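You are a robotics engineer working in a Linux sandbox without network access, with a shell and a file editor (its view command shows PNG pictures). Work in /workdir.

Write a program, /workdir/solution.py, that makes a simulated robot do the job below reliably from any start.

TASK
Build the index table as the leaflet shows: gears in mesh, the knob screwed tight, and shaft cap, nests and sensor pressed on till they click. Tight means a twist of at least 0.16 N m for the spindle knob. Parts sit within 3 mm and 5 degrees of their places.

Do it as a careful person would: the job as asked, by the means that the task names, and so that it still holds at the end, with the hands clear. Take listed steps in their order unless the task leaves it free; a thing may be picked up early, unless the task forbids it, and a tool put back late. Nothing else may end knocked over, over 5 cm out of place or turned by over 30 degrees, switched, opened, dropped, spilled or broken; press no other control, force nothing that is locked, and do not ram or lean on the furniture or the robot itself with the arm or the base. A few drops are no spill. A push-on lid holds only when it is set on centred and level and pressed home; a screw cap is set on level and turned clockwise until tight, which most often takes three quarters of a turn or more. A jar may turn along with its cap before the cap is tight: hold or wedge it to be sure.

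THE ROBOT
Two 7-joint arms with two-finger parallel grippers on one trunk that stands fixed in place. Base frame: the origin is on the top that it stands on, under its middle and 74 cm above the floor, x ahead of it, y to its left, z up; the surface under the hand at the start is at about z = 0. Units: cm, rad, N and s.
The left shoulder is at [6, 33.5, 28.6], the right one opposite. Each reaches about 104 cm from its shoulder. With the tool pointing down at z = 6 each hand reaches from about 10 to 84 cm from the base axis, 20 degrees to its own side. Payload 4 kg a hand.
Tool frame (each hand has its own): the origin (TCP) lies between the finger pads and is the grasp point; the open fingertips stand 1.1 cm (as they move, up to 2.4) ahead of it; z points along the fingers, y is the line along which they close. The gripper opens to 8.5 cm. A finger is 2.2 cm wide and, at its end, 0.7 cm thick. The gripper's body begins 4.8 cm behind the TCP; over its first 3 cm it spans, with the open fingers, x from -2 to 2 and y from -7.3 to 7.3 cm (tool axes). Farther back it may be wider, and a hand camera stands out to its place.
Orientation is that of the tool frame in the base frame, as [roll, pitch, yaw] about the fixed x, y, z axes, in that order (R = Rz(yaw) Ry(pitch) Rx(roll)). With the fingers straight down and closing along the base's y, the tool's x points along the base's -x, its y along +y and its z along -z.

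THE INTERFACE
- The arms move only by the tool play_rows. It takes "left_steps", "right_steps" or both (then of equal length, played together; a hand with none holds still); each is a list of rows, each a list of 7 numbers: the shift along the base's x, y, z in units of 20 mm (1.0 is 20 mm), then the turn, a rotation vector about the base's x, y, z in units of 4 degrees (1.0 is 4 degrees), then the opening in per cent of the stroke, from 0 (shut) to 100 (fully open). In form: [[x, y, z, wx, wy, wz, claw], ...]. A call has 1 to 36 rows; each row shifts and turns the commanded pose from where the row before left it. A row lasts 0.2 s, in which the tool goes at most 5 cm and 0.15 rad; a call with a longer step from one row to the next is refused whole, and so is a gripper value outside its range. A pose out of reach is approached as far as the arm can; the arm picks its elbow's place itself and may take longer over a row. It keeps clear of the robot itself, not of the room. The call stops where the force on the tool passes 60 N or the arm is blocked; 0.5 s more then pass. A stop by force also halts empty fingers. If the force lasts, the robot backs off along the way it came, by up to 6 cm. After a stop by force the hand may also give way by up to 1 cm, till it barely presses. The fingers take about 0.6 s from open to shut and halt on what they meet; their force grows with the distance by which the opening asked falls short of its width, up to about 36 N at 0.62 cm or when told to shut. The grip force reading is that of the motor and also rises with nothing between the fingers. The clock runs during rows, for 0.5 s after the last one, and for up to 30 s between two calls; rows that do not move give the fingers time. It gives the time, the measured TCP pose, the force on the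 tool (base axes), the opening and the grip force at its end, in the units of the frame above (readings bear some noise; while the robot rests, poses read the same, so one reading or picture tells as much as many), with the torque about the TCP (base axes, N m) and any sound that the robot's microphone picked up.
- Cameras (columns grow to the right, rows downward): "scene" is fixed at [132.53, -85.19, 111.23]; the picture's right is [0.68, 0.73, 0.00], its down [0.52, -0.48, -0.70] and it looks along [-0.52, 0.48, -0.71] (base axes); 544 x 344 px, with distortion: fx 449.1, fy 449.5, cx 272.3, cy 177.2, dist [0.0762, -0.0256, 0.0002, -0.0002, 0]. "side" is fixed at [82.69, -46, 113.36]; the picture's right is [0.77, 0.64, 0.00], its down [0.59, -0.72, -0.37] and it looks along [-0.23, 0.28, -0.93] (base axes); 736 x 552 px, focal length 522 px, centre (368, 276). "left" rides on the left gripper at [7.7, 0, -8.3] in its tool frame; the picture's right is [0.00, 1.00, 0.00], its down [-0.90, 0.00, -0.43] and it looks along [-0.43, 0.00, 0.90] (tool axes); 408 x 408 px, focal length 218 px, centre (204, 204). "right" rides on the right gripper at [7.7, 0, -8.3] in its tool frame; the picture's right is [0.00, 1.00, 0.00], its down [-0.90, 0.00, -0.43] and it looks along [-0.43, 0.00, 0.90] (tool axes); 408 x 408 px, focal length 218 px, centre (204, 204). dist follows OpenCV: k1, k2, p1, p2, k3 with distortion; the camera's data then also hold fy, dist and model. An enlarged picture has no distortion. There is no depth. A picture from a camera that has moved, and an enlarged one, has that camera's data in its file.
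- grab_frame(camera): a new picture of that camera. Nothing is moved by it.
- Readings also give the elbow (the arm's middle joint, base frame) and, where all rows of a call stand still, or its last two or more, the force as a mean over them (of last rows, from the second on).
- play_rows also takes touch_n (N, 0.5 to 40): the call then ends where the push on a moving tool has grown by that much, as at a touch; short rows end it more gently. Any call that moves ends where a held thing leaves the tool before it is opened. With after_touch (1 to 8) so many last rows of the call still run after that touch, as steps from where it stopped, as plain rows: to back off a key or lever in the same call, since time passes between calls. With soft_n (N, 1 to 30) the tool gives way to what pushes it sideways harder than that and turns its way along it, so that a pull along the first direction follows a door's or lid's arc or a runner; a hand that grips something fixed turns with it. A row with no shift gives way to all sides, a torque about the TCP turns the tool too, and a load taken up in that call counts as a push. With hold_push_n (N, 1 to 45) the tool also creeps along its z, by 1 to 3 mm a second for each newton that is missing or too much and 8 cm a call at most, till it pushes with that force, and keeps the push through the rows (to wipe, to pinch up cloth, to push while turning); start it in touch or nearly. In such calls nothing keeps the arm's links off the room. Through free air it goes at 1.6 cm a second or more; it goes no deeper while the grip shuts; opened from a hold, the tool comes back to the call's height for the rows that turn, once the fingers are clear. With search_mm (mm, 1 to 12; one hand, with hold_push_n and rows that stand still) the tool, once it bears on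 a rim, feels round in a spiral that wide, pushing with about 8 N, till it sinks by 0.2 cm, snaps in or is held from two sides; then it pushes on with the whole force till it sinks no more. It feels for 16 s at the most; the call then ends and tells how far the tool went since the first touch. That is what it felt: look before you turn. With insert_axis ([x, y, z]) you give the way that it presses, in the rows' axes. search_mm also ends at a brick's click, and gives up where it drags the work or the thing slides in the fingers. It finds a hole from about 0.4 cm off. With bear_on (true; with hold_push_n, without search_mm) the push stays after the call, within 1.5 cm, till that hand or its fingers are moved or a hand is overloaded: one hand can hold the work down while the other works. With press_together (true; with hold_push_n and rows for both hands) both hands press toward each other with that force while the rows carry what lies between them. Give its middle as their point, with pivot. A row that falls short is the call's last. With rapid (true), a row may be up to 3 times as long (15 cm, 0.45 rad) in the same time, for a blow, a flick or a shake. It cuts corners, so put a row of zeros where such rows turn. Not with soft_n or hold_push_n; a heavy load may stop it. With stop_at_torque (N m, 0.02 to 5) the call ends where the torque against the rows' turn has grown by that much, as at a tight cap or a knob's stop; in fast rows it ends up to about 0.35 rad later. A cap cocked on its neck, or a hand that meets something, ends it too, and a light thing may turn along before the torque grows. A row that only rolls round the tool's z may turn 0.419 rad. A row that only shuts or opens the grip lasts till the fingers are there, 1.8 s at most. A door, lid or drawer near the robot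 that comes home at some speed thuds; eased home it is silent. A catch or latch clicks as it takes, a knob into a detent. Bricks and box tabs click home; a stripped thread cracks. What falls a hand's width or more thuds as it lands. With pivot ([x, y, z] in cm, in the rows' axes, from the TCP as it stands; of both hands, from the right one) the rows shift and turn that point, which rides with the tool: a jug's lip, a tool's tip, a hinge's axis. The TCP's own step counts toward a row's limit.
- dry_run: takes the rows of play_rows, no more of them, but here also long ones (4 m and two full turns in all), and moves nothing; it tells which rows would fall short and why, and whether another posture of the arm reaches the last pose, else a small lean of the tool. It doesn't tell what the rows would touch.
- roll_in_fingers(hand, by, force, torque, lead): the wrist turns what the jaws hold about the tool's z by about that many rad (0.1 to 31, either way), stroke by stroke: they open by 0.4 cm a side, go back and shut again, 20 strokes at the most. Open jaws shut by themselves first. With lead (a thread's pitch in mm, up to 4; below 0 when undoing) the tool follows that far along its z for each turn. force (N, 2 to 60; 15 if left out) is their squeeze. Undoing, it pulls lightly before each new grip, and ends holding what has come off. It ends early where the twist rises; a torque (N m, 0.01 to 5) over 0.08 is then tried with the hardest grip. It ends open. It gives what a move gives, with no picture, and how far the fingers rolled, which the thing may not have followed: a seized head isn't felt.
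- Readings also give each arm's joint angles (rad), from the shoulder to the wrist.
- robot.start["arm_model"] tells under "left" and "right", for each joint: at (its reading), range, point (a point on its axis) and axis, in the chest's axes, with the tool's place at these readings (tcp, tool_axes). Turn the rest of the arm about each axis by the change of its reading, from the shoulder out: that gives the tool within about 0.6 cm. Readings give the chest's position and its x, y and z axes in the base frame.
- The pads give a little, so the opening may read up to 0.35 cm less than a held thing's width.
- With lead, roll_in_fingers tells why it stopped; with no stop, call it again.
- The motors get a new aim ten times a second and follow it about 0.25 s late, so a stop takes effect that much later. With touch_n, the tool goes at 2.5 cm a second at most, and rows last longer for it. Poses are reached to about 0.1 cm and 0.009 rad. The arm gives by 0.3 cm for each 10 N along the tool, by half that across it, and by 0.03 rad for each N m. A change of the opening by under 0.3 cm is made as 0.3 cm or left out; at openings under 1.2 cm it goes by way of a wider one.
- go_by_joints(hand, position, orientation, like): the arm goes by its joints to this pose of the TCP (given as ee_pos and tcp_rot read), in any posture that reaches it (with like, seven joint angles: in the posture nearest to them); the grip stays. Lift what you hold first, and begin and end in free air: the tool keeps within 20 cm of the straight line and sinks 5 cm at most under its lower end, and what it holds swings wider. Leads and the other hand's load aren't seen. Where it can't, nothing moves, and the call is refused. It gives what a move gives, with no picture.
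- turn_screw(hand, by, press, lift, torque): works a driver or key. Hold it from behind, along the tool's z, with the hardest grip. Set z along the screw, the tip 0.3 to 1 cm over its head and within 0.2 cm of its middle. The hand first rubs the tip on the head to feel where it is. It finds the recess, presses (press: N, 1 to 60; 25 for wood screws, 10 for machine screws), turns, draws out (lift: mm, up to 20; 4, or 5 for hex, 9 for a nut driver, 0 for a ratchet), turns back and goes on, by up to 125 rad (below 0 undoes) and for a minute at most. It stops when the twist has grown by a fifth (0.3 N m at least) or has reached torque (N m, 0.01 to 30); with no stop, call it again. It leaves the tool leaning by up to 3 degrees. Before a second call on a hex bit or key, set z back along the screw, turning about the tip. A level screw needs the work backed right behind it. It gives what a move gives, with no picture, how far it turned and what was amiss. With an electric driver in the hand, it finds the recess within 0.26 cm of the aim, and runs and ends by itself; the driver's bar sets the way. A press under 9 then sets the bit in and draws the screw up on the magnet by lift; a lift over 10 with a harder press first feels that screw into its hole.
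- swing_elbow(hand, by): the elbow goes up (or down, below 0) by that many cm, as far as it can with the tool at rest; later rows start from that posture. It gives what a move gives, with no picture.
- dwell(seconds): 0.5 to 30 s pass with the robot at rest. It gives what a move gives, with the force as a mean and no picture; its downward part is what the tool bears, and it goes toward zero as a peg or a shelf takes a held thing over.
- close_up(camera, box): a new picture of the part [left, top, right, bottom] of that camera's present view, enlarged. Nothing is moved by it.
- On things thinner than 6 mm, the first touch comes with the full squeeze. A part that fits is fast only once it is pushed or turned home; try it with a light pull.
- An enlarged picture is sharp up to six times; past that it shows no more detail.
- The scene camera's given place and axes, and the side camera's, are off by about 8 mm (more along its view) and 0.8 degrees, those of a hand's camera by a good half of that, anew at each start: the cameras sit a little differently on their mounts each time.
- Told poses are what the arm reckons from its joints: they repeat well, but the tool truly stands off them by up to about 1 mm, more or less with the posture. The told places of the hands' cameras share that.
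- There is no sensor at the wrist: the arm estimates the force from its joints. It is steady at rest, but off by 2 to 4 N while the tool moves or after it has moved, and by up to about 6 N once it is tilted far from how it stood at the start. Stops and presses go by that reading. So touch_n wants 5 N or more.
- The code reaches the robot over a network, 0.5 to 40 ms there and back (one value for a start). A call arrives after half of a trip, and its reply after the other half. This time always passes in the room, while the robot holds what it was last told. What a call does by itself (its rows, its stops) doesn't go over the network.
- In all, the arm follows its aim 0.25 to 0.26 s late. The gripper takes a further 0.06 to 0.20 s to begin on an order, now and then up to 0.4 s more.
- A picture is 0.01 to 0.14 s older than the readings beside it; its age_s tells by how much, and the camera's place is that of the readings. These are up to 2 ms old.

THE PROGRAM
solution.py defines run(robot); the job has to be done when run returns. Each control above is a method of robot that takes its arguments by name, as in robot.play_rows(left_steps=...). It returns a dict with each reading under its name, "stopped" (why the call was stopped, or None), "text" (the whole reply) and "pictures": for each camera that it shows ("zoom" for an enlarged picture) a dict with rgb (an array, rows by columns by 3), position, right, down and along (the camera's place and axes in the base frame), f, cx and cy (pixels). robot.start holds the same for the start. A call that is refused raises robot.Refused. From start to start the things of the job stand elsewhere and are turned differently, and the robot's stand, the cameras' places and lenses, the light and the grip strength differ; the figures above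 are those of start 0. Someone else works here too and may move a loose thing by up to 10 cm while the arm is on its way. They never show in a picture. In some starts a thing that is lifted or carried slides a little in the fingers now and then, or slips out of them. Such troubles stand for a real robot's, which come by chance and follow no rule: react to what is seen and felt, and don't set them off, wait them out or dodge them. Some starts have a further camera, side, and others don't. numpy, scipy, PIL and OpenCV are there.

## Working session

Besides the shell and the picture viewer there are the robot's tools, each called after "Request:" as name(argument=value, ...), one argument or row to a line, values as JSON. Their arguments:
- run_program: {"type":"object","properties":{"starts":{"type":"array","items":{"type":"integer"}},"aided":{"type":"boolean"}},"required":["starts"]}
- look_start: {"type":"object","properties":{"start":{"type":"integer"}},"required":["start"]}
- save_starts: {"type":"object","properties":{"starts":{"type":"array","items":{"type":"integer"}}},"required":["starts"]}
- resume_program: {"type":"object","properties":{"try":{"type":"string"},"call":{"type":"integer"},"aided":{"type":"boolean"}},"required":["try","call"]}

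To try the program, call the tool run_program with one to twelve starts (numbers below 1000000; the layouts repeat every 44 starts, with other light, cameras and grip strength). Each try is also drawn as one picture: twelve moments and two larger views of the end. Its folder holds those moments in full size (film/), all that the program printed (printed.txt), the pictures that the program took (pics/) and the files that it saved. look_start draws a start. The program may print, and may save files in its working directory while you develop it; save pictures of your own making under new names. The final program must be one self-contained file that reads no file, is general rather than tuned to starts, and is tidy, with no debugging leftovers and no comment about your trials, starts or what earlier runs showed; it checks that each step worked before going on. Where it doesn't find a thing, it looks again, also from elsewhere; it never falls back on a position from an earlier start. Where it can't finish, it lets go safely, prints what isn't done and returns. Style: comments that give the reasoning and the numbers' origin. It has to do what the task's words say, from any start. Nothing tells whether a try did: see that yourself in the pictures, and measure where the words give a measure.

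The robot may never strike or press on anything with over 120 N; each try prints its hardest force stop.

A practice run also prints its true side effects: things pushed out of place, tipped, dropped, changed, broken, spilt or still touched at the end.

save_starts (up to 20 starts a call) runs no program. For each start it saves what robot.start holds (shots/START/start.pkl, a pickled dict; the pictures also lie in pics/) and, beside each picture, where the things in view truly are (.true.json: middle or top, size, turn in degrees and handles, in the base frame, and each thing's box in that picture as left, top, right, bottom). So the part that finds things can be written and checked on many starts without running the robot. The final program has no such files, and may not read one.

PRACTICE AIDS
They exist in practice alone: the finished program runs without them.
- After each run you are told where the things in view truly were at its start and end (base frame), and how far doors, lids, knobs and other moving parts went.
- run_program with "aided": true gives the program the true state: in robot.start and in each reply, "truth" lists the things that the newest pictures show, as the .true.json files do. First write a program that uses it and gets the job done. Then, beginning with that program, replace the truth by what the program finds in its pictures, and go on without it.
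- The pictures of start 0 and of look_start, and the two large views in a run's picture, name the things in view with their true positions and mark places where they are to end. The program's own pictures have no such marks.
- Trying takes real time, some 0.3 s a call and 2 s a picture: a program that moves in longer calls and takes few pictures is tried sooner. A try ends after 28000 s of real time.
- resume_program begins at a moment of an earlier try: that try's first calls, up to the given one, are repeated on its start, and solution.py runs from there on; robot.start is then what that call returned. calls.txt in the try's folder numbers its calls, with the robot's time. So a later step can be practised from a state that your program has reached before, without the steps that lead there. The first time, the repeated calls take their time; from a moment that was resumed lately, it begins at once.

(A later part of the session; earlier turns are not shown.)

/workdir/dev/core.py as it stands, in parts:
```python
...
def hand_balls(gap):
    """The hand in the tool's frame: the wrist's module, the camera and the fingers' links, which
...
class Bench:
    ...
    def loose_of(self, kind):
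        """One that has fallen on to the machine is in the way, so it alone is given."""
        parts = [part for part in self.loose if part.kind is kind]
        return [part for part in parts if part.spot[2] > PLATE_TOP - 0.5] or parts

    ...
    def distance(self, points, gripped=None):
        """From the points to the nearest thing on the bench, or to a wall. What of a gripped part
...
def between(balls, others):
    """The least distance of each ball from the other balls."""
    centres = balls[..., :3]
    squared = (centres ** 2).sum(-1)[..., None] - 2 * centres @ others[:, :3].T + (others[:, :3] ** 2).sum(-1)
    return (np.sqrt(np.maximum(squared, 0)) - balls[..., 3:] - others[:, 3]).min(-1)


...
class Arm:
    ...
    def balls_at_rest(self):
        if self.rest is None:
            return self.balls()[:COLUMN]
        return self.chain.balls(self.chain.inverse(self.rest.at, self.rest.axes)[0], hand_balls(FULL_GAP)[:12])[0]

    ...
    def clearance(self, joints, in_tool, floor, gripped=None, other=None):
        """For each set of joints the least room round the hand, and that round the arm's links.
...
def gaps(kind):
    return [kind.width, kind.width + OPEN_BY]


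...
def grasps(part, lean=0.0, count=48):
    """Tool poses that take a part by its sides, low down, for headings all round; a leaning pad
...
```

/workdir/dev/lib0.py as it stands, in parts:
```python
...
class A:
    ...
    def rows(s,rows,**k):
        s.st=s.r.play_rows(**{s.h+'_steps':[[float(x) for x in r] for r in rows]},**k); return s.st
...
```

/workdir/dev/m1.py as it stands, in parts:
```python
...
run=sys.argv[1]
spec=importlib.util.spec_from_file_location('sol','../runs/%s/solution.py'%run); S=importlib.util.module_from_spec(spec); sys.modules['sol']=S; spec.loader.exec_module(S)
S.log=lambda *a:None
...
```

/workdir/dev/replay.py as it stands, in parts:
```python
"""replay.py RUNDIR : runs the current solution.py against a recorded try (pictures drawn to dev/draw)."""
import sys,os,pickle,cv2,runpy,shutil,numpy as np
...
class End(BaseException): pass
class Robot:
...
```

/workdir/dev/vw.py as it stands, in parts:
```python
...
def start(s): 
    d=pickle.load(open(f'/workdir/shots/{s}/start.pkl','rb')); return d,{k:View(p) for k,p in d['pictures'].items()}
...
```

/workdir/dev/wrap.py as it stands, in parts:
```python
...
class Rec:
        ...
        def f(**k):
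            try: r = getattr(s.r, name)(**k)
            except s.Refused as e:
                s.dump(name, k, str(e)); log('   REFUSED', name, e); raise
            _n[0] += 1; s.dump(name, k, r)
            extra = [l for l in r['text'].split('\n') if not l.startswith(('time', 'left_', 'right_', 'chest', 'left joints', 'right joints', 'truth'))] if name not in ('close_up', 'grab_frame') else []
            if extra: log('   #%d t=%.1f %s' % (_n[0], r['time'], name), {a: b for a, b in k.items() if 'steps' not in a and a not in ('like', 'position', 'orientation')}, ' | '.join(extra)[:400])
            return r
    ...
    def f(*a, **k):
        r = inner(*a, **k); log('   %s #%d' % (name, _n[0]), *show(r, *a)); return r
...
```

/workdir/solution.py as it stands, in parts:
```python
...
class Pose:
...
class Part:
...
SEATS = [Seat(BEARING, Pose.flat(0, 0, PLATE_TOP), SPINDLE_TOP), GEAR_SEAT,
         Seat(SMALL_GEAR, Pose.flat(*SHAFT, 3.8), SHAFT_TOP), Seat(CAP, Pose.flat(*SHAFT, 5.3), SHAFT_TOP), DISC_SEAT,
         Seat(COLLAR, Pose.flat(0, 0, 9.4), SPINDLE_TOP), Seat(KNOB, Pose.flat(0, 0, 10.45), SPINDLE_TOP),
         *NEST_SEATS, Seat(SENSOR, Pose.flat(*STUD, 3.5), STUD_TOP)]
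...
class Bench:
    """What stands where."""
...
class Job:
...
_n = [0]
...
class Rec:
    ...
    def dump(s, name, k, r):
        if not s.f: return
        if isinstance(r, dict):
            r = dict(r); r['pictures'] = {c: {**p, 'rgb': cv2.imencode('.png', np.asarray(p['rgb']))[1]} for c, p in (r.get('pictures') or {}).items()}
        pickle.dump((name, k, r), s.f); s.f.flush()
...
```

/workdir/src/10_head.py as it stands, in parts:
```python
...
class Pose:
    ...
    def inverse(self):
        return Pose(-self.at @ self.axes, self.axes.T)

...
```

Request:
run_program(
  starts=[171,172,173,174,175,176,177,178,179,180,181,182],
)

```text
start 171: the program ran to its end; ended at 1005 s after 425 calls; force stops 0; side effects: none; picture: runs/025_start171/film.png
truly, at the start (base frame, cm): bearing middle [28.6, -0.7, 0.5], turned 132.0 degrees; large gear middle [25.2, -32.1, 2.6], turned 81.0 degrees; small gear middle [1.4, 11.7, 0.7], turned -44.0 degrees; index disc middle [24.3, 38.9, 1.2], turned 69.0 degrees; collar middle [15.2, -11.2, 0.5], turned 166.0 degrees; shaft cap middle [7.6, 1.7, 0.7], turned 104.0 degrees; spindle knob middle [22.6, -9.2, 1.0], turned 22.0 degrees; position sensor middle [1.1, -14.6, 2.3], turned -112.0 degrees; workpiece nest middle [10.5, 41.4, 0.9], turned 154.0 degrees; workpiece nest middle [23.6, 59.9, 0.9], turned 59.0 degrees; workpiece nest middle [4.9, 20.9, 0.9], turned 131.0 degrees; workpiece nest middle [-4.6, 54.7, 0.9], turned 26.0 degrees; leaflet middle [49.5, 14.8, 13.3], turned -93.0 degrees
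truly, at the end (base frame, cm): bearing middle [19.0, 17.0, 3.5], turned 92.0 degrees; large gear middle [19.0, 17.0, 6.6], turned 179.0 degrees; small gear middle [19.0, 9.7, 4.5], turned -38.0 degrees; index disc middle [19.0, 17.0, 8.2], turned 180.0 degrees; collar middle [19.0, 17.0, 9.8], turned -70.0 degrees; shaft cap middle [19.0, 9.7, 6.0], turned -144.0 degrees; spindle knob middle [19.0, 17.0, 11.5], turned 48.0 degrees; position sensor middle [13.0, 24.5, 5.9], turned -157.0 degrees; workpiece nest middle [18.9, 11.7, 8.7], turned 41.0 degrees; workpiece nest middle [19.0, 22.3, 8.7], turned -47.0 degrees; workpiece nest middle [24.3, 17.0, 8.7], turned -33.0 degrees; workpiece nest middle [13.7, 17.1, 8.7], turned -132.0 degrees
The index table is built.
real 1172 cpu 52 rss 218

start 172: the program ran to its end; ended at 1335 s after 591 calls; force stops 0; side effects: none; picture: runs/025_start172/film.png
truly, at the start (base frame, cm): bearing middle [37.5, -20.4, 0.5], turned 23.0 degrees; large gear middle [43.2, -62.0, 2.6], turned 79.0 degrees; small gear middle [22.0, -50.2, 0.7], turned -152.0 degrees; index disc middle [22.8, 14.0, 1.2], turned -178.0 degrees; collar middle [11.8, -59.5, 0.5], turned 160.0 degrees; shaft cap middle [13.7, -36.1, 0.7], turned 166.0 degrees; spindle knob middle [31.2, -48.8, 1.0], turned 60.0 degrees; position sensor middle [19.7, -64.4, 2.3], turned 57.0 degrees; workpiece nest middle [30.9, -4.2, 0.9], turned 25.0 degrees; workpiece nest middle [19.9, -5.1, 0.9], turned 166.0 degrees; workpiece nest middle [13.5, -23.1, 0.9], turned 57.0 degrees; workpiece nest middle [-2.3, -16.5, 0.9], turned -114.0 degrees; leaflet middle [54.8, -28.7, 13.3], turned -91.0 degrees
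truly, at the end (base frame, cm): bearing middle [24.0, -23.0, 3.5], turned -30.0 degrees; large gear middle [24.0, -23.0, 6.6], turned 177.0 degrees; small gear middle [24.0, -30.4, 4.5], turned -130.0 degrees; index disc middle [24.0, -23.0, 8.2], turned 90.0 degrees; collar middle [24.0, -23.1, 9.8], turned -26.0 degrees; shaft cap middle [24.0, -30.3, 6.0], turned 133.0 degrees; spindle knob middle [24.0, -23.0, 11.5], turned 139.0 degrees; position sensor middle [18.0, -15.5, 5.9], turned 23.0 degrees; workpiece nest middle [29.3, -23.0, 8.7], turned 42.0 degrees; workpiece nest middle [24.1, -28.3, 8.7], turned 167.0 degrees; workpiece nest middle [18.7, -23.0, 8.7], turned 172.0 degrees; workpiece nest middle [24.0, -17.7, 8.7], turned -64.0 degrees
The index table is built.
real 1599 cpu 159 rss 218

start 173: the program ran to its end; ended at 791 s after 346 calls; force stops 0; side effects: none; picture: runs/025_start173/film.png
truly, at the start (base frame, cm): bearing middle [54.1, -20.7, 0.5], turned 82.0 degrees; large gear middle [68.0, -46.7, 2.6], turned -57.0 degrees; small gear middle [24.6, -33.4, 0.7], turned -142.0 degrees; index disc middle [21.4, -1.3, 1.2], turned -44.0 degrees; collar middle [58.3, -28.0, 0.5], turned 112.0 degrees; shaft cap middle [52.0, -39.6, 0.7], turned -43.0 degrees; spindle knob middle [46.7, -37.3, 1.0], turned -170.0 degrees; position sensor middle [38.3, -38.7, 2.3], turned -95.0 degrees; workpiece nest middle [6.1, 6.3, 0.9], turned 49.0 degrees; workpiece nest middle [-0.3, -20.8, 0.9], turned -73.0 degrees; workpiece nest middle [1.9, -11.0, 0.9], turned -114.0 degrees; workpiece nest middle [16.5, 15.5, 0.9], turned 128.0 degrees; leaflet middle [54.4, 3.7, 13.3], turned -48.0 degrees
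truly, at the end (base frame, cm): bearing middle [33.2, -20.5, 3.5], turned 127.0 degrees; large gear middle [33.3, -20.5, 6.6], turned -44.0 degrees; small gear middle [38.4, -25.7, 4.5], turned -103.0 degrees; index disc middle [33.3, -20.5, 8.2], turned -45.0 degrees; collar middle [33.3, -20.5, 9.8], turned 133.0 degrees; shaft cap middle [38.4, -25.7, 6.0], turned -21.0 degrees; spindle knob middle [33.2, -20.5, 11.5], turned -14.0 degrees; position sensor middle [23.7, -19.4, 5.9], turned 107.0 degrees; workpiece nest middle [29.6, -24.3, 8.7], turned 27.0 degrees; workpiece nest middle [29.6, -16.8, 8.7], turned 145.0 degrees; workpiece nest middle [37.1, -16.8, 8.7], turned -111.0 degrees; workpiece nest middle [37.1, -24.3, 8.7], turned 44.0 degrees; leaflet middle [54.4, 3.7, 13.3], turned -48.0 degrees
The index table is built.
real 1016 cpu 47 rss 218

start 174: the program ran to its end; ended at 214 s after 112 calls; force stops 0; side effects: none; picture: runs/025_start174/film.png
truly, at the start (base frame, cm): bearing middle [34.4, 4.2, 0.5], turned -8.0 degrees; large gear middle [19.0, -2.8, 2.6], turned -116.0 degrees; small gear middle [5.2, 17.5, 0.7], turned -41.0 degrees; index disc middle [53.4, 38.1, 1.2], turned 136.0 degrees; collar middle [17.6, 18.2, 0.5], turned -155.0 degrees; shaft cap middle [7.8, -7.7, 0.7], turned -125.0 degrees; spindle knob middle [14.8, 25.5, 1.0], turned -105.0 degrees; position sensor middle [24.1, 6.6, 2.3], turned 22.0 degrees; workpiece nest middle [48.8, 18.5, 0.9], turned 103.0 degrees; workpiece nest middle [66.6, 33.5, 0.9], turned -29.0 degrees; workpiece nest middle [35.7, 39.8, 0.9], turned -42.0 degrees; workpiece nest middle [59.7, 64.3, 0.9], turned 88.0 degrees; leaflet middle [52.2,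 -4.3, 13.3], turned -130.0 degrees
truly, at the end (base frame, cm): bearing middle [36.0, 23.3, 3.5], turned 89.0 degrees; large gear middle [36.0, 23.4, 6.6], turned -45.0 degrees; small gear middle [4.9, 27.1, 0.7], turned -40.0 degrees; index disc middle [53.4, 38.1, 1.2], turned 136.0 degrees; collar middle [17.6, 18.2, 0.5], turned -155.0 degrees; shaft cap middle [7.8, -7.7, 0.7], turned -125.0 degrees; spindle knob middle [14.8, 25.5, 1.0], turned -105.0 degrees; position sensor middle [24.1, 6.6, 2.3], turned 22.0 degrees; workpiece nest middle [48.8, 18.5, 0.9], turned 103.0 degrees; workpiece nest middle [66.6, 33.5, 0.9], turned -29.0 degrees; workpiece nest middle [35.7, 39.8, 0.9], turned -42.0 degrees; workpiece nest middle [59.7, 64.3, 0.9], turned 88.0 degrees
Not done: fitting the small gear, fitting the shaft cap, fitting the index disc, fitting the collar, fitting the spindle knob, fitting the nest, fitting the nest, fitting the nest, fitting the nest, fitting the position sensor.
real 282 cpu 35 rss 218

start 175: the program ran to its end; ended at 689 s after 298 calls; force stops 0; side effects: none; picture: runs/025_start175/film.png
truly, at the start (base frame, cm): bearing middle [19.5, 11.7, 0.5], turned -116.0 degrees; large gear middle [27.0, -13.4, 2.6], turned 160.0 degrees; small gear middle [21.5, 29.2, 0.7], turned -18.0 degrees; index disc middle [69.9, 39.3, 1.2], turned 99.0 degrees; collar middle [50.4, 14.6, 0.5], turned 150.0 degrees; shaft cap middle [10.5, 3.5, 0.7], turned 8.0 degrees; spindle knob middle [11.8, -15.2, 1.0], turned -57.0 degrees; position sensor middle [33.5, 5.5, 2.3], turned 28.0 degrees; workpiece nest middle [48.2, 39.8, 0.9], turned -66.0 degrees; workpiece nest middle [45.4, 53.9, 0.9], turned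 117.0 degrees; workpiece nest middle [51.8, 29.3, 0.9], turned 82.0 degrees; workpiece nest middle [53.8, 61.6, 0.9], turned -61.0 degrees; leaflet middle [58.6, 2.3, 13.3], turned -136.0 degrees
truly, at the end (base frame, cm): bearing middle [36.0, 23.3, 3.5], turned -101.0 degrees; large gear middle [36.1, 23.3, 6.6], turned 135.0 degrees; small gear middle [30.9, 18.2, 4.5], turned -58.0 degrees; index disc middle [36.0, 23.3, 8.2], turned 45.0 degrees; collar middle [36.1, 23.3, 9.8], turned 155.0 degrees; shaft cap middle [30.9, 18.2, 6.0], turned 45.0 degrees; spindle knob middle [36.1, 23.3, 11.5], turned -20.0 degrees; position sensor middle [37.1, 32.9, 5.9], turned -160.0 degrees; workpiece nest middle [32.3, 19.5, 8.7], turned -66.0 degrees; workpiece nest middle [39.8, 19.6, 8.7], turned 63.0 degrees; workpiece nest middle [39.7, 27.1, 8.7], turned 61.0 degrees; workpiece nest middle [32.3, 27.0, 8.7], turned -105.0 degrees
The index table is built.
real 889 cpu 45 rss 218

start 176: the program ran to its end; ended at 855 s after 388 calls; force stops 0; side effects: none; picture: runs/025_start176/film.png
truly, at the start (base frame, cm): bearing middle [46.6, 6.5, 0.5], turned 147.0 degrees; large gear middle [99.9, -21.5, 2.6], turned 61.0 degrees; small gear middle [77.9, -16.0, 0.7], turned 22.0 degrees; index disc middle [29.4, 1.5, 1.2], turned 2.0 degrees; collar middle [65.2, -20.8, 0.5], turned -174.0 degrees; shaft cap middle [81.8, -10.0, 0.7], turned 135.0 degrees; spindle knob middle [67.9, 2.1, 1.0], turned 101.0 degrees; position sensor middle [89.1, 3.6, 2.3], turned -167.0 degrees; workpiece nest middle [29.1, -13.1, 0.9], turned 166.0 degrees; workpiece nest middle [48.4, -22.4, 0.9], turned -161.0 degrees; workpiece nest middle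 [17.8, -9.5, 0.9], turned 101.0 degrees; workpiece nest middle [17.2, 7.6, 0.9], turned -125.0 degrees; leaflet middle [50.7, 24.4, 13.3], turned -5.0 degrees
truly, at the end (base frame, cm): bearing middle [53.0, -6.0, 3.5], turned -161.0 degrees; large gear middle [52.9, -6.0, 6.6], turned 92.0 degrees; small gear middle [60.4, -6.0, 4.5], turned -88.0 degrees; index disc middle [52.9, -6.0, 8.2], turned 0.0 degrees; collar middle [53.0, -6.0, 9.8], turned 165.0 degrees; shaft cap middle [60.3, -6.0, 6.0], turned 120.0 degrees; spindle knob middle [53.0, -6.0, 11.5], turned 102.0 degrees; position sensor middle [45.5, -12.0, 5.9], turned -145.0 degrees; workpiece nest middle [58.2, -6.0, 8.7], turned 147.0 degrees; workpiece nest middle [53.0, -11.3, 8.7], turned -133.0 degrees; workpiece nest middle [52.9, -0.7, 8.7], turned 125.0 degrees; workpiece nest middle [47.6, -6.0, 8.7], turned -168.0 degrees; leaflet middle [50.7, 24.4, 13.3], turned -5.0 degrees
The index table is built.
real 1104 cpu 55 rss 218

start 177: the program ran to its end; ended at 861 s after 375 calls; force stops 0; side effects: none; picture: runs/025_start177/film.png
truly, at the start (base frame, cm): bearing middle [14.1, 20.9, 0.5], turned 117.0 degrees; large gear middle [45.4, -15.5, 2.6], turned -131.0 degrees; small gear middle [34.0, 4.1, 0.7], turned -132.0 degrees; index disc middle [39.0, 46.3, 1.2], turned -98.0 degrees; collar middle [46.3, -2.2, 0.5], turned 142.0 degrees; shaft cap middle [24.3, -20.3, 0.7], turned 30.0 degrees; spindle knob middle [9.5, 14.4, 1.0], turned -27.0 degrees; position sensor middle [27.3, -26.7, 2.3], turned 132.0 degrees; workpiece nest middle [17.8, 36.5, 0.9], turned 179.0 degrees; workpiece nest middle [10.6, 55.4, 0.9], turned -9.0 degrees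; workpiece nest middle [43.6, 67.8, 0.9], turned 59.0 degrees; workpiece nest middle [19.3, 61.2, 0.9], turned 72.0 degrees; leaflet middle [61.6, 21.1, 13.3], turned -90.0 degrees
truly, at the end (base frame, cm): bearing middle [29.0, 22.0, 3.5], turned -139.0 degrees; large gear middle [29.0, 22.0, 6.6], turned -91.0 degrees; small gear middle [29.0, 14.7, 4.5], turned -131.0 degrees; index disc middle [28.9, 21.9, 8.2], turned -180.0 degrees; collar middle [29.0, 22.0, 9.8], turned 139.0 degrees; shaft cap middle [29.0, 14.7, 6.0], turned 61.0 degrees; spindle knob middle [29.0, 22.0, 11.5], turned -2.0 degrees; position sensor middle [23.0, 29.5, 5.9], turned 73.0 degrees; workpiece nest middle [34.2, 22.0, 8.7], turned 73.0 degrees; workpiece nest middle [29.0, 16.6, 8.7], turned -144.0 degrees; workpiece nest middle [28.9, 27.2, 8.7], turned -40.0 degrees; workpiece nest middle [23.6, 21.9, 8.7], turned -32.0 degrees
The index table is built.
real 1062 cpu 45 rss 218

start 178: the program ran to its end; ended at 852 s after 364 calls; force stops 0; side effects: none; picture: runs/025_start178/film.png
truly, at the start (base frame, cm): bearing middle [16.8, 26.9, 0.5], turned 152.0 degrees; large gear middle [19.4, 4.4, 2.6], turned -157.0 degrees; small gear middle [46.4, 11.8, 0.7], turned -150.0 degrees; index disc middle [58.6, 31.7, 1.2], turned 44.0 degrees; collar middle [0.4, 19.6, 0.5], turned -88.0 degrees; shaft cap middle [13.6, 13.0, 0.7], turned 109.0 degrees; spindle knob middle [8.8, 22.5, 1.0], turned 102.0 degrees; position sensor middle [11.2, -1.8, 2.3], turned -132.0 degrees; workpiece nest middle [49.6, 43.1, 0.9], turned -141.0 degrees; workpiece nest middle [32.9, 37.0, 0.9], turned -36.0 degrees; workpiece nest middle [72.3, 55.9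, 0.9], turned -138.0 degrees; workpiece nest middle [58.5, 55.4, 0.9], turned 85.0 degrees; leaflet middle [54.6, -2.9, 13.3], turned -141.0 degrees
truly, at the end (base frame, cm): bearing middle [36.0, 23.3, 3.5], turned -89.0 degrees; large gear middle [36.1, 23.3, 6.6], turned -134.0 degrees; small gear middle [30.9, 18.1, 4.5], turned -115.0 degrees; index disc middle [36.1, 23.3, 8.2], turned 44.0 degrees; collar middle [36.1, 23.3, 9.8], turned -63.0 degrees; shaft cap middle [30.9, 18.2, 6.0], turned 94.0 degrees; spindle knob middle [36.1, 23.3, 11.5], turned -153.0 degrees; position sensor middle [37.1, 32.9, 5.9], turned -34.0 degrees; workpiece nest middle [39.9, 27.0, 8.7], turned -148.0 degrees; workpiece nest middle [32.4, 19.6, 8.7], turned -167.0 degrees; workpiece nest middle [32.4, 27.1, 8.7], turned -169.0 degrees; workpiece nest middle [39.8, 19.5, 8.7], turned 36.0 degrees
The index table is built.
real 1057 cpu 55 rss 218

start 179: the program ran to its end; ended at 802 s after 339 calls; force stops 0; side effects: none; picture: runs/025_start179/film.png
truly, at the start (base frame, cm): bearing middle [38.0, 0.9, 0.5], turned -138.0 degrees; large gear middle [31.6, -15.4, 2.6], turned 165.0 degrees; small gear middle [43.1, -9.8, 0.7], turned 47.0 degrees; index disc middle [49.3, 54.2, 1.2], turned -1.0 degrees; collar middle [44.8, 9.6, 0.5], turned 68.0 degrees; shaft cap middle [20.9, 5.6, 0.7], turned -52.0 degrees; spindle knob middle [10.6, 3.7, 1.0], turned 168.0 degrees; position sensor middle [15.5, -2.3, 2.3], turned -141.0 degrees; workpiece nest middle [29.0, 42.8, 0.9], turned -103.0 degrees; workpiece nest middle [26.0, 64.9, 0.9], turned 149.0 degrees; workpiece nest middle [43.6, 21.9, 0.9], turned -98.0 degrees;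 workpiece nest middle [9.4, 49.2, 0.9], turned -117.0 degrees; leaflet middle [61.9, 12.4, 13.3], turned -89.0 degrees
truly, at the end (base frame, cm): bearing middle [29.0, 22.0, 3.5], turned -116.0 degrees; large gear middle [29.0, 22.0, 6.6], turned 179.0 degrees; small gear middle [29.0, 14.6, 4.5], turned 17.0 degrees; index disc middle [29.0, 22.0, 8.2], turned -92.0 degrees; collar middle [29.0, 22.0, 9.8], turned 96.0 degrees; shaft cap middle [29.0, 14.7, 6.0], turned -75.0 degrees; spindle knob middle [29.0, 22.0, 11.5], turned -146.0 degrees; position sensor middle [23.0, 29.5, 5.9], turned -48.0 degrees; workpiece nest middle [28.8, 16.7, 8.7], turned -165.0 degrees; workpiece nest middle [29.1, 27.3, 8.7], turned 26.0 degrees; workpiece nest middle [23.7, 22.1, 8.7], turned -112.0 degrees; workpiece nest middle [34.3, 21.9, 8.7], turned 96.0 degrees
The index table is built.
real 1027 cpu 45 rss 217

start 180: the program ran to its end; ended at 722 s after 318 calls; force stops 0; side effects: none; picture: runs/025_start180/film.png
truly, at the start (base frame, cm): bearing middle [74.2, -12.0, 0.5], turned -171.0 degrees; large gear middle [78.9, 0.2, 2.6], turned 48.0 degrees; small gear middle [47.3, -21.1, 0.7], turned 117.0 degrees; index disc middle [33.2, 2.3, 1.2], turned 130.0 degrees; collar middle [89.9, -13.7, 0.5], turned -152.0 degrees; shaft cap middle [68.7, -13.0, 0.7], turned -57.0 degrees; spindle knob middle [58.0, -19.6, 1.0], turned 128.0 degrees; position sensor middle [71.9, -19.4, 2.3], turned 110.0 degrees; workpiece nest middle [36.8, -26.7, 0.9], turned -113.0 degrees; workpiece nest middle [15.5, -1.6, 0.9], turned 27.0 degrees; workpiece nest middle [26.8, -14.6, 0.9], turned -56.0 degrees; workpiece nest middle [19.6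, -19.3, 0.9], turned -179.0 degrees; leaflet middle [66.9, 21.5, 13.3], turned 3.0 degrees
truly, at the end (base frame, cm): bearing middle [53.0, -6.0, 3.5], turned -167.0 degrees; large gear middle [53.0, -6.0, 6.6], turned 88.0 degrees; small gear middle [60.4, -6.0, 4.5], turned 59.0 degrees; index disc middle [53.0, -6.0, 8.2], turned 90.0 degrees; collar middle [53.0, -6.0, 9.8], turned -168.0 degrees; shaft cap middle [60.3, -6.0, 6.0], turned -25.0 degrees; spindle knob middle [53.0, -6.0, 11.5], turned 82.0 degrees; position sensor middle [45.5, -12.0, 5.9], turned 133.0 degrees; workpiece nest middle [47.7, -6.0, 8.7], turned -88.0 degrees; workpiece nest middle [53.0, -0.7, 8.7], turned 59.0 degrees; workpiece nest middle [52.9, -11.3, 8.7], turned -52.0 degrees; workpiece nest middle [58.3, -6.0, 8.7], turned -141.0 degrees; leaflet middle [66.9, 21.5, 13.3], turned 3.0 degrees
The index table is built.
real 981 cpu 46 rss 217

start 181: the program ran to its end; ended at 980 s after 417 calls; force stops 0; side effects: none; picture: runs/025_start181/film.png
truly, at the start (base frame, cm): bearing middle [0.3, -20.9, 0.5], turned 120.0 degrees; large gear middle [29.7, -25.0, 2.6], turned -57.0 degrees; small gear middle [8.4, 13.4, 0.7], turned -80.0 degrees; index disc middle [32.5, 47.1, 1.2], turned -5.0 degrees; collar middle [27.0, -7.0, 0.5], turned 94.0 degrees; shaft cap middle [3.1, 9.3, 0.7], turned 51.0 degrees; spindle knob middle [10.2, 6.3, 1.0], turned 75.0 degrees; position sensor middle [19.4, -6.2, 2.3], turned -80.0 degrees; workpiece nest middle [15.8, 33.0, 0.9], turned 3.0 degrees; workpiece nest middle [40.9, 27.0, 0.9], turned -108.0 degrees; workpiece nest middle [33.6, 33.2, 0.9], turned 96.0 degrees; workpiece nest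 middle [15.4, 52.2, 0.9], turned 149.0 degrees; leaflet middle [55.5, 12.4, 13.3], turned -92.0 degrees
truly, at the end (base frame, cm): bearing middle [24.0, 17.0, 3.5], turned -129.0 degrees; large gear middle [24.0, 17.0, 6.6], turned -2.0 degrees; small gear middle [24.0, 9.7, 4.5], turned -35.0 degrees; index disc middle [24.0, 16.9, 8.2], turned -91.0 degrees; collar middle [24.0, 17.0, 9.8], turned 110.0 degrees; shaft cap middle [24.0, 9.7, 6.0], turned 30.0 degrees; spindle knob middle [24.0, 17.0, 11.5], turned 141.0 degrees; position sensor middle [18.0, 24.5, 5.9], turned -170.0 degrees; workpiece nest middle [24.1, 22.2, 8.7], turned 69.0 degrees; workpiece nest middle [18.7, 17.1, 8.7], turned -100.0 degrees; workpiece nest middle [23.8, 11.6, 8.7], turned -11.0 degrees; workpiece nest middle [29.3, 16.8, 8.7], turned 51.0 degrees
The index table is built.
real 1184 cpu 54 rss 217

start 182: the program ran to its end; ended at 880 s after 376 calls; force stops 0; side effects: none; picture: runs/025_start182/film.png
truly, at the start (base frame, cm): bearing middle [70.1, -19.2, 0.5], turned -29.0 degrees; large gear middle [97.0, 5.6, 2.6], turned -39.0 degrees; small gear middle [73.9, -2.4, 0.7], turned -128.0 degrees; index disc middle [33.0, 1.3, 1.2], turned -21.0 degrees; collar middle [71.8, 4.4, 0.5], turned 139.0 degrees; shaft cap middle [98.6, -17.9, 0.7], turned 46.0 degrees; spindle knob middle [53.0, -22.8, 1.0], turned -95.0 degrees; position sensor middle [80.7, 4.5, 2.3], turned -133.0 degrees; workpiece nest middle [44.2, -24.3, 0.9], turned 45.0 degrees; workpiece nest middle [30.6, -20.3, 0.9], turned 54.0 degrees; workpiece nest middle [13.1, -14.4, 0.9], turned 25.0 degrees; workpiece nest middle [18.4, 8.7, 0.9], turned -90.0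 degrees; leaflet middle [46.8, 24.5, 13.3], turned 5.0 degrees
truly, at the end (base frame, cm): bearing middle [53.0, -6.0, 3.5], turned -4.0 degrees; large gear middle [53.0, -6.0, 6.6], turned -89.0 degrees; small gear middle [60.4, -6.0, 4.5], turned -137.0 degrees; index disc middle [53.1, -6.0, 8.2], turned 0.0 degrees; collar middle [53.0, -6.0, 9.8], turned 134.0 degrees; shaft cap middle [60.3, -6.0, 6.0], turned 38.0 degrees; spindle knob middle [53.0, -6.0, 11.5], turned -80.0 degrees; position sensor middle [45.5, -12.0, 5.9], turned -140.0 degrees; workpiece nest middle [58.4, -6.0, 8.7], turned 60.0 degrees; workpiece nest middle [53.1, -0.7, 8.7], turned 78.0 degrees; workpiece nest middle [47.8, -6.0, 8.7], turned 67.0 degrees; workpiece nest middle [53.1, -11.3, 8.7], turned -87.0 degrees; leaflet middle [47.0, 24.5, 13.3], turned 5.0 degrees
The index table is built.
real 1128 cpu 47 rss 218
```

```bash
cd /workdir/dev; cat ../runs/025_start174/dev.txt | cut -c1-220 | tail -42; for r in 171 172 173 175 176 177 178 179 180 181 182; do echo $r; grep TROUBLE ../runs/025_start$r/dev.txt | sort | uniq -c; done
```

```text
  blob #60 grey [33.31  4.11] w 3.8 -> ('bearing', array([33.29,  4.2 ]), 0, 0)
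   hold #70 left [-0.01  0.07 -0.01] [ 0.    0.18 -0.  ] gap 3.51
   match_seated #75 [-0.06 -0.01  0.  ] fit 0.81
STEP large gear t 131.1
   hold #86 left [-0.11  0.08  0.09] [0.12 0.51 0.15] gap 3.36
   #88 t=158.1 play_rows {'touch_n': 7} stopped in row 34 (left hand): the force on the tool changed by as much as was asked; the commanded pose now lies on the row's line, as far along as the tool got
   match_table #91 -0.1 fit 0.83
   match_seated #92 [-0.06  0.01 -0.22] fit 0.80
STEP small gear t 160.9
  TROUBLE the fingers didn't get the small gear
STEP small gear t 190.1
  blob #107 yellow [ 4.84 26.82] w 4.1 -> ('small gear', array([ 4.92, 27.1 ]), 12, 0)
  blob #108 grey [ 2.55 29.94] w 3.0 -> None
  TROUBLE no arm can take the small gear
STEP small gear t 190.1
  TROUBLE no arm can take the small gear
STEP small gear t 190.1
  TROUBLE no arm can take the small gear
STEP small gear t 190.1
  TROUBLE no arm can take the small gear
STEP small gear t 190.1
  TROUBLE no arm can take the small gear
STEP small gear t 190.1
  TROUBLE no arm can take the small gear
STEP small gear t 190.1
  TROUBLE no arm can take the small gear
STEP small gear t 190.1
  TROUBLE no arm can take the small gear
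STEP small gear t 190.1
  TROUBLE no arm can take the small gear
STEP small gear t 190.1
  TROUBLE no arm can take the small gear
STEP small gear t 190.1
  TROUBLE no arm can take the small gear
STEP small gear t 190.1
  TROUBLE no arm can take the small gear
STEP small gear t 190.1
  TROUBLE no arm can take the small gear
STEP small gear t 190.1
  TROUBLE no arm can take the small gear
STEP small gear t 190.1
  TROUBLE no arm can take the small gear
171
172
      3   TROUBLE no arm can take the nest
      1   TROUBLE the hand was stopped at the nest
      4   TROUBLE the left arm was stopped on its way: stopped (left hand): the held thing left the tool; the commanded pose is now the measured one
      1   TROUBLE the left hand was stopped on its way up
      1   TROUBLE the nest has to be taken another way
      1   TROUBLE the right arm was stopped on its way: stopped (right hand): the held thing left the tool; the commanded pose is now the measured one
      1   TROUBLE the right hand was stopped on its way up
173
      1   TROUBLE the fingers didn't get the bearing
      1   TROUBLE the right hand was stopped on its way up
175
      1   TROUBLE the fingers didn't get the bearing
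176
      1   TROUBLE the shaft cap isn't where it was
177
      1   TROUBLE the right hand was stopped on its way up
178
      1   TROUBLE the left hand was stopped on its way up
      2   TROUBLE the right arm was stopped on its way: stopped (right hand): the held thing left the tool; the commanded pose is now the measured one
179
      1   TROUBLE the left arm was stopped on its way: stopped (left hand): the held thing left the tool; the commanded pose is now the measured one
180
181
      1   TROUBLE the fingers didn't get the bearing
      1   TROUBLE the position sensor can't be set on as it is held
182
```

View /workdir/runs/025_start174/film.png

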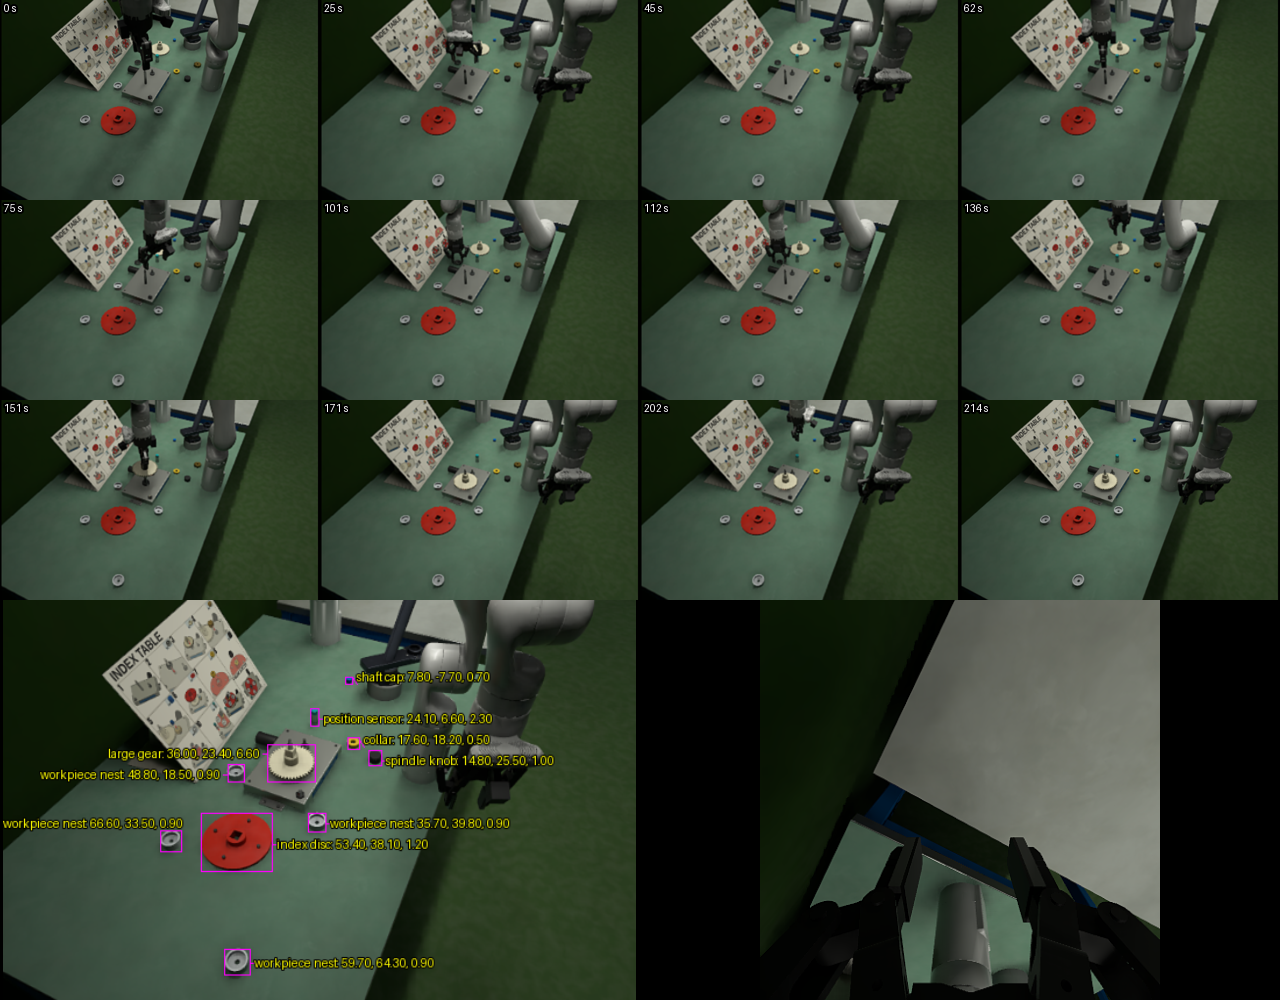

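```bash
cd /workdir/dev; export OMP_NUM_THREADS=1; cat > state.py <<'E'
"""state.py RUN call : replays with the run's own build up to a call, and pickles the job's state (as plain data)"""
import sys,os,numpy as np,pickle,importlib.util
os.environ['REPLAY']='1'
from replay import *
run=sys.argv[1]
spec=importlib.util.spec_from_file_location('sol','../runs/%s/solution.py'%run); S=importlib.util.module_from_spec(spec); sys.modules['sol']=S; spec.loader.exec_module(S)
S.log=lambda *a:None
want=set(map(int,sys.argv[2:])); pl=lambda p:p and (p.at.copy(),p.axes.copy())
_fit=S.Job.fit
def fit(j,seat):
    n=S._n[0]
    due=[w for w in want if w<=n]
    r=None
    try: return _fit(j,seat)
    except S.Cramped:
        b=j.bench; now={k:v for k,v in j.link.now.items() if k!='pictures'}
        d=dict(now=now,plate=pl(b.plate),leaflet=pl(b.leaflet),loose=[(p.kind.name,*pl(p.pose)) for p in b.loose],filled=[S.SEATS.index(s) for s in b.filled],turn=b.turn,seat=S.SEATS.index(seat),
           arms=[dict(plate=pl(a.plate),rest=pl(a.rest),failures=[pl(f) for f in a.failures]) for a in j.arms],active=j.arms.index(j.active),start={k:v for k,v in j.link.robot.start.items() if k!='pictures'})
        os.makedirs('st',exist_ok=True); f='st/%s_%d.pkl'%(run,S._n[0])
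        if not os.path.exists(f): pickle.dump(d,open(f,'wb')); print(f,flush=True)
        if len(sys.argv)<3: raise End('done')
        raise
S.Job.fit=fit
try: S.run(Robot('../runs/'+run))
except End as e: print(e)
E
cat > ld.py <<'E'
import pickle,numpy as np,core as C
np.set_printoptions(precision=2,suppress=True,linewidth=200)
K={k.name:k for k in C.KINDS}
class R:
    class Refused(Exception): pass
def load(f):
    d=pickle.load(open(f,'rb')); r=R(); r.start=d['start']; j=C.Job(r); j.link.now=d['now']; P=lambda p:p and C.Pose(*p)
    b=j.bench=C.Bench(P(d['plate']),P(d['leaflet'])); b.loose=[C.Part(K[x[0]],C.Pose(*x[1:])) for x in d['loose']]; b.filled=[C.SEATS[i] for i in d['filled']]; b.turn=d['turn']
    for a,x in zip(j.arms,d['arms']): a.bench=b; a.plate=P(x['plate']); a.rest=P(x['rest']); a.failures=[P(f) for f in x['failures']]; a.aim=a.pose
    j.active=j.arms[d['active']]; seat=C.SEATS[d['seat']]; b.wanted=seat.kind
    return j,seat
E
python state.py 025_start174 & python state.py 025_start172 1; wait; grep -v "search_top\|blob.*None" ../runs/025_start172/dev.txt | awk '/STEP nest/{f=1} f' | cut -c1-200 | head -90
```

```text
st/025_start174_108.pkl
real 20 cpu 21 rss 228
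done
st/025_start172_417.pkl
The index table is built.
real 133 cpu 133 rss 250
STEP nest t 851.3
   peg [0.03 0.05 0.  ]
   hold #351 left [ 0.04 -0.12 -0.04] [-0.14  0.06 -0.  ] gap 3.95
   #355 t=883.3 play_rows {'hold_push_n': 26, 'insert_axis': [0, 0, -1]} heard: snap
   match_table #359 -3.4 fit 0.85
   match_seated #360 [ 0.08  0.03 -0.06] fit 0.88
STEP nest t 888.2
   peg [0.12 0.05 0.  ]
   hold #372 left [ 0.04 -0.05 -0.02] [ 0.05  0.04 -0.  ] gap 3.91
   #376 t=915.7 play_rows {'hold_push_n': 26, 'insert_axis': [0, 0, -1]} heard: snap
   match_table #380 -5.2 fit 0.85
   match_seated #381 [-0.02  0.12 -0.07] fit 0.86
STEP nest t 920.2
   #390 t=936.0 play_rows {} stopped in row 5 (left hand): the held thing left the tool; the commanded pose is now the measured one
  TROUBLE the left hand was stopped on its way up
STEP nest t 938.9
  blob #395 grey [ -1.81 -17.  ] w 4.5 -> ('nest', array([ -1.81, -17.03]), 0, 0)
   peg [-0.01  0.06 -0.  ]
   hold #408 left [ 0.09 -0.08  0.01] [0.14 0.04 0.  ] gap 3.99
   #412 t=964.4 play_rows {'hold_push_n': 26, 'insert_axis': [0, 0, -1]} heard: snap
   match_table #416 -5.3 fit 0.93
   match_seated #417 [-0.   -0.02 -0.07] fit 0.84
STEP nest t 969.0
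  TROUBLE no arm can take the nest
STEP nest t 969.0
  TROUBLE no arm can take the nest
STEP nest t 969.0
  TROUBLE no arm can take the nest
STEP nest t 969.0
   #423 t=984.0 play_rows {'touch_n': 10} stopped in row 18 (left hand): the force on the tool changed by as much as was asked; the commanded pose now lies on the row's line, as far along as the tool 
  TROUBLE the hand was stopped at the nest
STEP nest t 985.5
  TROUBLE the nest has to be taken another way
STEP nest t 999.6
   #439 t=1014.5 go_by_joints {'hand': 'left'} heard: thud | stopped (left hand): the held thing left the tool; the commanded pose is now the measured one
  TROUBLE the left arm was stopped on its way: stopped (left hand): the held thing left the tool; the commanded pose is now the measured one
STEP nest t 1016.6
  blob #443 grey [  4.98 -14.78] w 4.4 -> ('nest', array([  5.  , -14.82]), 0, 0)
   peg [ 0.05 -0.05 -0.  ]
   hold #457 left [ 0.28 -0.08 -0.19] [-0.14  1.99  0.  ] gap 3.91
   #461 t=1050.1 play_rows {'hold_push_n': 26, 'insert_axis': [0, 0, -1]} heard: snap
   match_table #465 -3.6 fit 0.78
   match_seated #466 [ 0.1   0.07 -0.05] fit 0.79
STEP position sensor t 1054.7
   #474 t=1068.1 play_rows {} stopped in row 5 (right hand): the held thing left the tool; the commanded pose is now the measured one
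  TROUBLE the right hand was stopped on its way up
STEP position sensor t 1071.0
  blob #480 teal [ 16.7  -60.36] w 2.1 -> ('position sensor', array([ 19.22, -63.74]), 126, 90)
   #488 t=1103.9 go_by_joints {'hand': 'right'} heard: thud | stopped (right hand): the held thing left the tool; the commanded pose is now the measured one
  TROUBLE the right arm was stopped on its way: stopped (right hand): the held thing left the tool; the commanded pose is now the measured one
STEP position sensor t 1106.0
  blob #493 teal [ 31.54 -64.02] w 2.1 -> ('position sensor', array([ 34.37, -67.18]), 131, 91)
   #505 t=1148.9 play_rows {'touch_n': 6} stopped in row 11 (right hand): the force on the tool changed by as much as was asked; the commanded pose now lies on the row's line, as far along as the tool
STEP position sensor t 1151.5
   #518 t=1174.5 go_by_joints {'hand': 'left'} heard: thud | stopped (left hand): the held thing left the tool; the commanded pose is now the measured one
  TROUBLE the left arm was stopped on its way: stopped (left hand): the held thing left the tool; the commanded pose is now the measured one
STEP position sensor t 1176.5
  blob #522 teal [44.31 11.22] w 2.3 -> ('position sensor', array([44.74, 15.06]), -97, 90)
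   REFUSED go_by_joints it found no way there; nothing moved
   #533 t=1215.6 go_by_joints {'hand': 'left'} heard: thud | stopped (left hand): the held thing left the tool; the commanded pose is now the measured one
  TROUBLE the left arm was stopped on its way: stopped (left hand): the held thing left the tool; the commanded pose is now the measured one
STEP position sensor t 1217.8
  blob #542 teal [45.46  0.98] w 2.4 -> ('position sensor', array([41.4,  0.9]), 1, 91)
   #554 t=1275.9 play_rows {'touch_n': 6} stopped in row 11 (left hand): the force on the tool changed by as much as was asked; the commanded pose now lies on the row's line, as far along as the tool 
STEP position sensor t 1278.3
   hold #567 left [-0.01 -0.08  0.04] [-0.49  0.36  0.  ] gap 1.75
   #569 t=1304.4 play_rows {'touch_n': 7} stopped in row 8 (left hand): the force on the tool changed by as much as was asked; the commanded pose now lies on the row's line, as far along as the tool g
   #571 t=1308.7 play_rows {'hold_push_n': 26, 'insert_axis': [0, 0, -1]} heard: snap
   match_table #575 -3.6 fit 0.83
   match_seated #576 [ 0.03 -0.01  0.08] fit 0.91
STEP straighten t 1314.0
   match_table #577 -3.6 fit 0.81
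STEP straighten t 1330.4
   match_table #586 0.2 fit 0.75
```

```bash
cd /workdir/dev; export OMP_NUM_THREADS=1; cat > k8.py <<'E'
from ld import *
import sys
j,seat=load(sys.argv[1]); b=j.bench; kind=seat.kind
print([(p.kind.name,p.spot) for p in b.loose]); 
part=b.loose_of(kind)[0]; rows=[]
for arm in j.arms:
  for lean in C.LEANS:
    places,axes=C.grasps(part,lean)
    q,fine=arm.chain.inverse(places,axes); fine&=abs(q[:,6])<C.SWIVEL
    hand=np.vstack([C.hand_balls(g) for g in C.gaps(kind)])
    if not fine.any(): continue
    free=arm.clearance(q,hand,-2.0,part)
    for k in np.flatnonzero(fine):
        balls=arm.chain.balls(q[k],hand)[0]; other=arm.other.balls_at_rest()
        low=(arm.chain.balls(q[k],C.hand_balls(C.gaps(kind)[-1])[:12])[0]@(0,0,1,-1))[C.COLUMN:].min()
        things=b.distance(balls[:,:3],part)-balls[:,3]; tr=C.between(balls,C.TRUNK)-.5; col=C.between(balls,other[:C.COLUMN])-.5-C.GUARD; oth=C.between(balls,other[C.COLUMN:])-.5; own=C.between(balls[C.FOREARM:],balls[:C.COLUMN-1])-.5-C.GUARD
        m=min(free[k,0]-.1,free[k,1]-.8,low-.3)
        rows.append((m,'%s lean %.2f head %4.0f free %s low %.1f | things %.1f trunk %.1f(%d) col %.1f(%d) oth %.1f own %.1f'%(arm.side,lean,np.degrees(np.arctan2(-axes[k,0,1],axes[k,1,1])),free[k],low,things[C.COLUMN:].min(),tr[C.COLUMN:].min(),tr[C.COLUMN:].argmin()+C.COLUMN,col[C.COLUMN:].min(),col[C.COLUMN:].argmin()+C.COLUMN,oth[C.COLUMN:].min(),own.min())))
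for m,t in sorted(rows,reverse=True)[:14]: print('%.2f'%m,t)
E
python k8.py st/025_start174_108.pkl; python k8.py st/025_start172_417.pkl
```

```text
[('index disc', array([53.39, 38.03, -0.  ])), ('nest', array([35.66, 39.77,  0.  ])), ('nest', array([48.79, 18.4 ,  0.  ])), ('collar', array([17.63, 18.14,  0.  ])), ('spindle knob', array([14.81, 25.41, -0.  ])), ('nest', array([59.75, 64.23, -0.  ])), ('nest', array([66.63, 33.5 , -0.  ])), ('position sensor', array([24.07,  6.48, -0.  ])), ('shaft cap', array([ 7.88, -7.81, -0.  ])), ('small gear', array([ 4.92, 27.1 , -0.  ]))]
-1.13 right lean 0.48 head   63 free [-1.03  1.32] low 2.5 | things 4.3 trunk 1.3(12) col -1.0(36) oth 11.7 own 30.0
-1.23 right lean 0.32 head   63 free [-1.13  1.02] low 2.6 | things 4.2 trunk 3.2(12) col -1.1(21) oth 6.7 own 32.9
-1.98 right lean -1.12 head  -65 free [-1.88  2.99] low 1.3 | things 1.4 trunk 2.2(17) col -1.9(42) oth 19.4 own 22.4
-2.00 right lean -0.96 head  -65 free [-1.9   4.76] low 1.7 | things 1.9 trunk 3.9(17) col -1.9(42) oth 20.1 own 23.2
-2.00 right lean -0.80 head  -65 free [-1.9   7.63] low 2.1 | things 2.5 trunk 6.7(17) col -1.9(72) oth 19.0 own 24.8
-2.00 left lean 0.80 head  115 free [-1.9   7.61] low 0.8 | things 2.5 trunk 5.9(24) col 25.2(16) oth 24.4 own -1.9
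-2.04 right lean 0.48 head  115 free [-1.94  4.99] low 2.5 | things 3.5 trunk 8.7(24) col -1.9(44) oth 11.3 own 29.3
-2.10 left lean 0.80 head   89 free [-0.85 -1.3 ] low 0.8 | things 3.2 trunk -1.3(16) col 22.2(16) oth 21.5 own -0.8
-2.10 right lean -0.80 head  -91 free [-0.85 -1.3 ] low 2.1 | things 3.2 trunk -1.3(16) col -0.8(42) oth 19.1 own 22.2
-2.33 left lean 0.80 head   37 free [-2.23 -0.86] low 0.8 | things 5.4 trunk -0.9(11) col 34.9(16) oth 35.7 own -2.2
-2.54 right lean 0.32 head   37 free [-2.44  0.17] low 2.6 | things 5.1 trunk 1.0(12) col -2.4(65) oth 5.9 own 35.3
-2.72 right lean 0.48 head   37 free [-2.34 -1.92] low 2.5 | things 5.2 trunk -1.9(12) col -2.3(65) oth 10.8 own 33.8
-2.94 right lean -0.64 head  -65 free [-2.84  9.05] low 2.3 | things 3.0 trunk 9.3(16) col -2.8(25) oth 16.1 own 26.9
-2.96 right lean -1.12 head  -40 free [-2.86  5.07] low 1.3 | things 0.9 trunk 12.3(22) col -2.9(72) oth 21.2 own 30.7
[('nest', array([ 13.53, -23.14,   0.  ])), ('position sensor', array([ 19.69, -64.45,  -0.  ]))]
-0.45 left lean -0.16 head  -15 free [-0.35  0.78] low 2.8 | things -0.3 trunk 12.1(10) col -0.3(22) oth 5.0 own 38.4
-0.62 left lean -0.16 head   -7 free [-0.52  1.24] low 2.8 | things -0.2 trunk 12.3(10) col -0.5(22) oth 5.4 own 37.9
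-0.65 left lean 0.64 head  -37 free [-0.55  0.64] low 2.6 | things -0.5 trunk 0.6(13) col 0.2(61) oth 14.8 own 28.3
-0.73 left lean -0.16 head   15 free [-0.63  2.35] low 2.8 | things -0.3 trunk 12.8(10) col -0.6(22) oth 6.5 own 36.4
-0.75 left lean -0.16 head    0 free [-0.65  1.66] low 2.8 | things -0.2 trunk 12.5(10) col -0.7(22) oth 5.8 own 37.4
-0.76 left lean -0.48 head  143 free [-0.66  3.9 ] low 2.8 | things -0.7 trunk 3.9(12) col -0.2(57) oth 10.4 own 29.9
-0.76 left lean 0.48 head  -37 free [-0.66  3.89] low 2.8 | things -0.7 trunk 3.9(12) col -0.2(61) oth 10.4 own 29.9
-0.79 left lean -0.16 head    8 free [-0.69  2.03] low 2.8 | things -0.2 trunk 12.7(10) col -0.7(22) oth 6.2 own 36.9
-0.83 left lean -0.32 head   -7 free [-0.73  4.78] low 2.8 | things -0.7 trunk 14.1(10) col 0.6(22) oth 9.3 own 39.3
-0.83 left lean -0.32 head    8 free [-0.73  6.05] low 2.8 | things -0.7 trunk 14.8(10) col 1.1(25) oth 10.5 own 37.4
-0.83 left lean -0.32 head    0 free [-0.73  5.46] low 2.8 | things -0.7 trunk 14.5(10) col 0.9(22) oth 9.9 own 38.3
-0.85 left lean -0.48 head  150 free [-0.75  2.83] low 2.8 | things -0.3 trunk 3.1(12) col -0.7(57) oth 9.3 own 31.1
-0.85 left lean 0.48 head  -30 free [-0.75  2.83] low 2.8 | things -0.3 trunk 3.1(12) col -0.7(61) oth 9.3 own 31.1
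-0.86 left lean -0.32 head  143 free [-0.76  1.19] low 2.8 | things -0.8 trunk 6.6(12) col -0.5(57) oth 6.6 own 31.9
```

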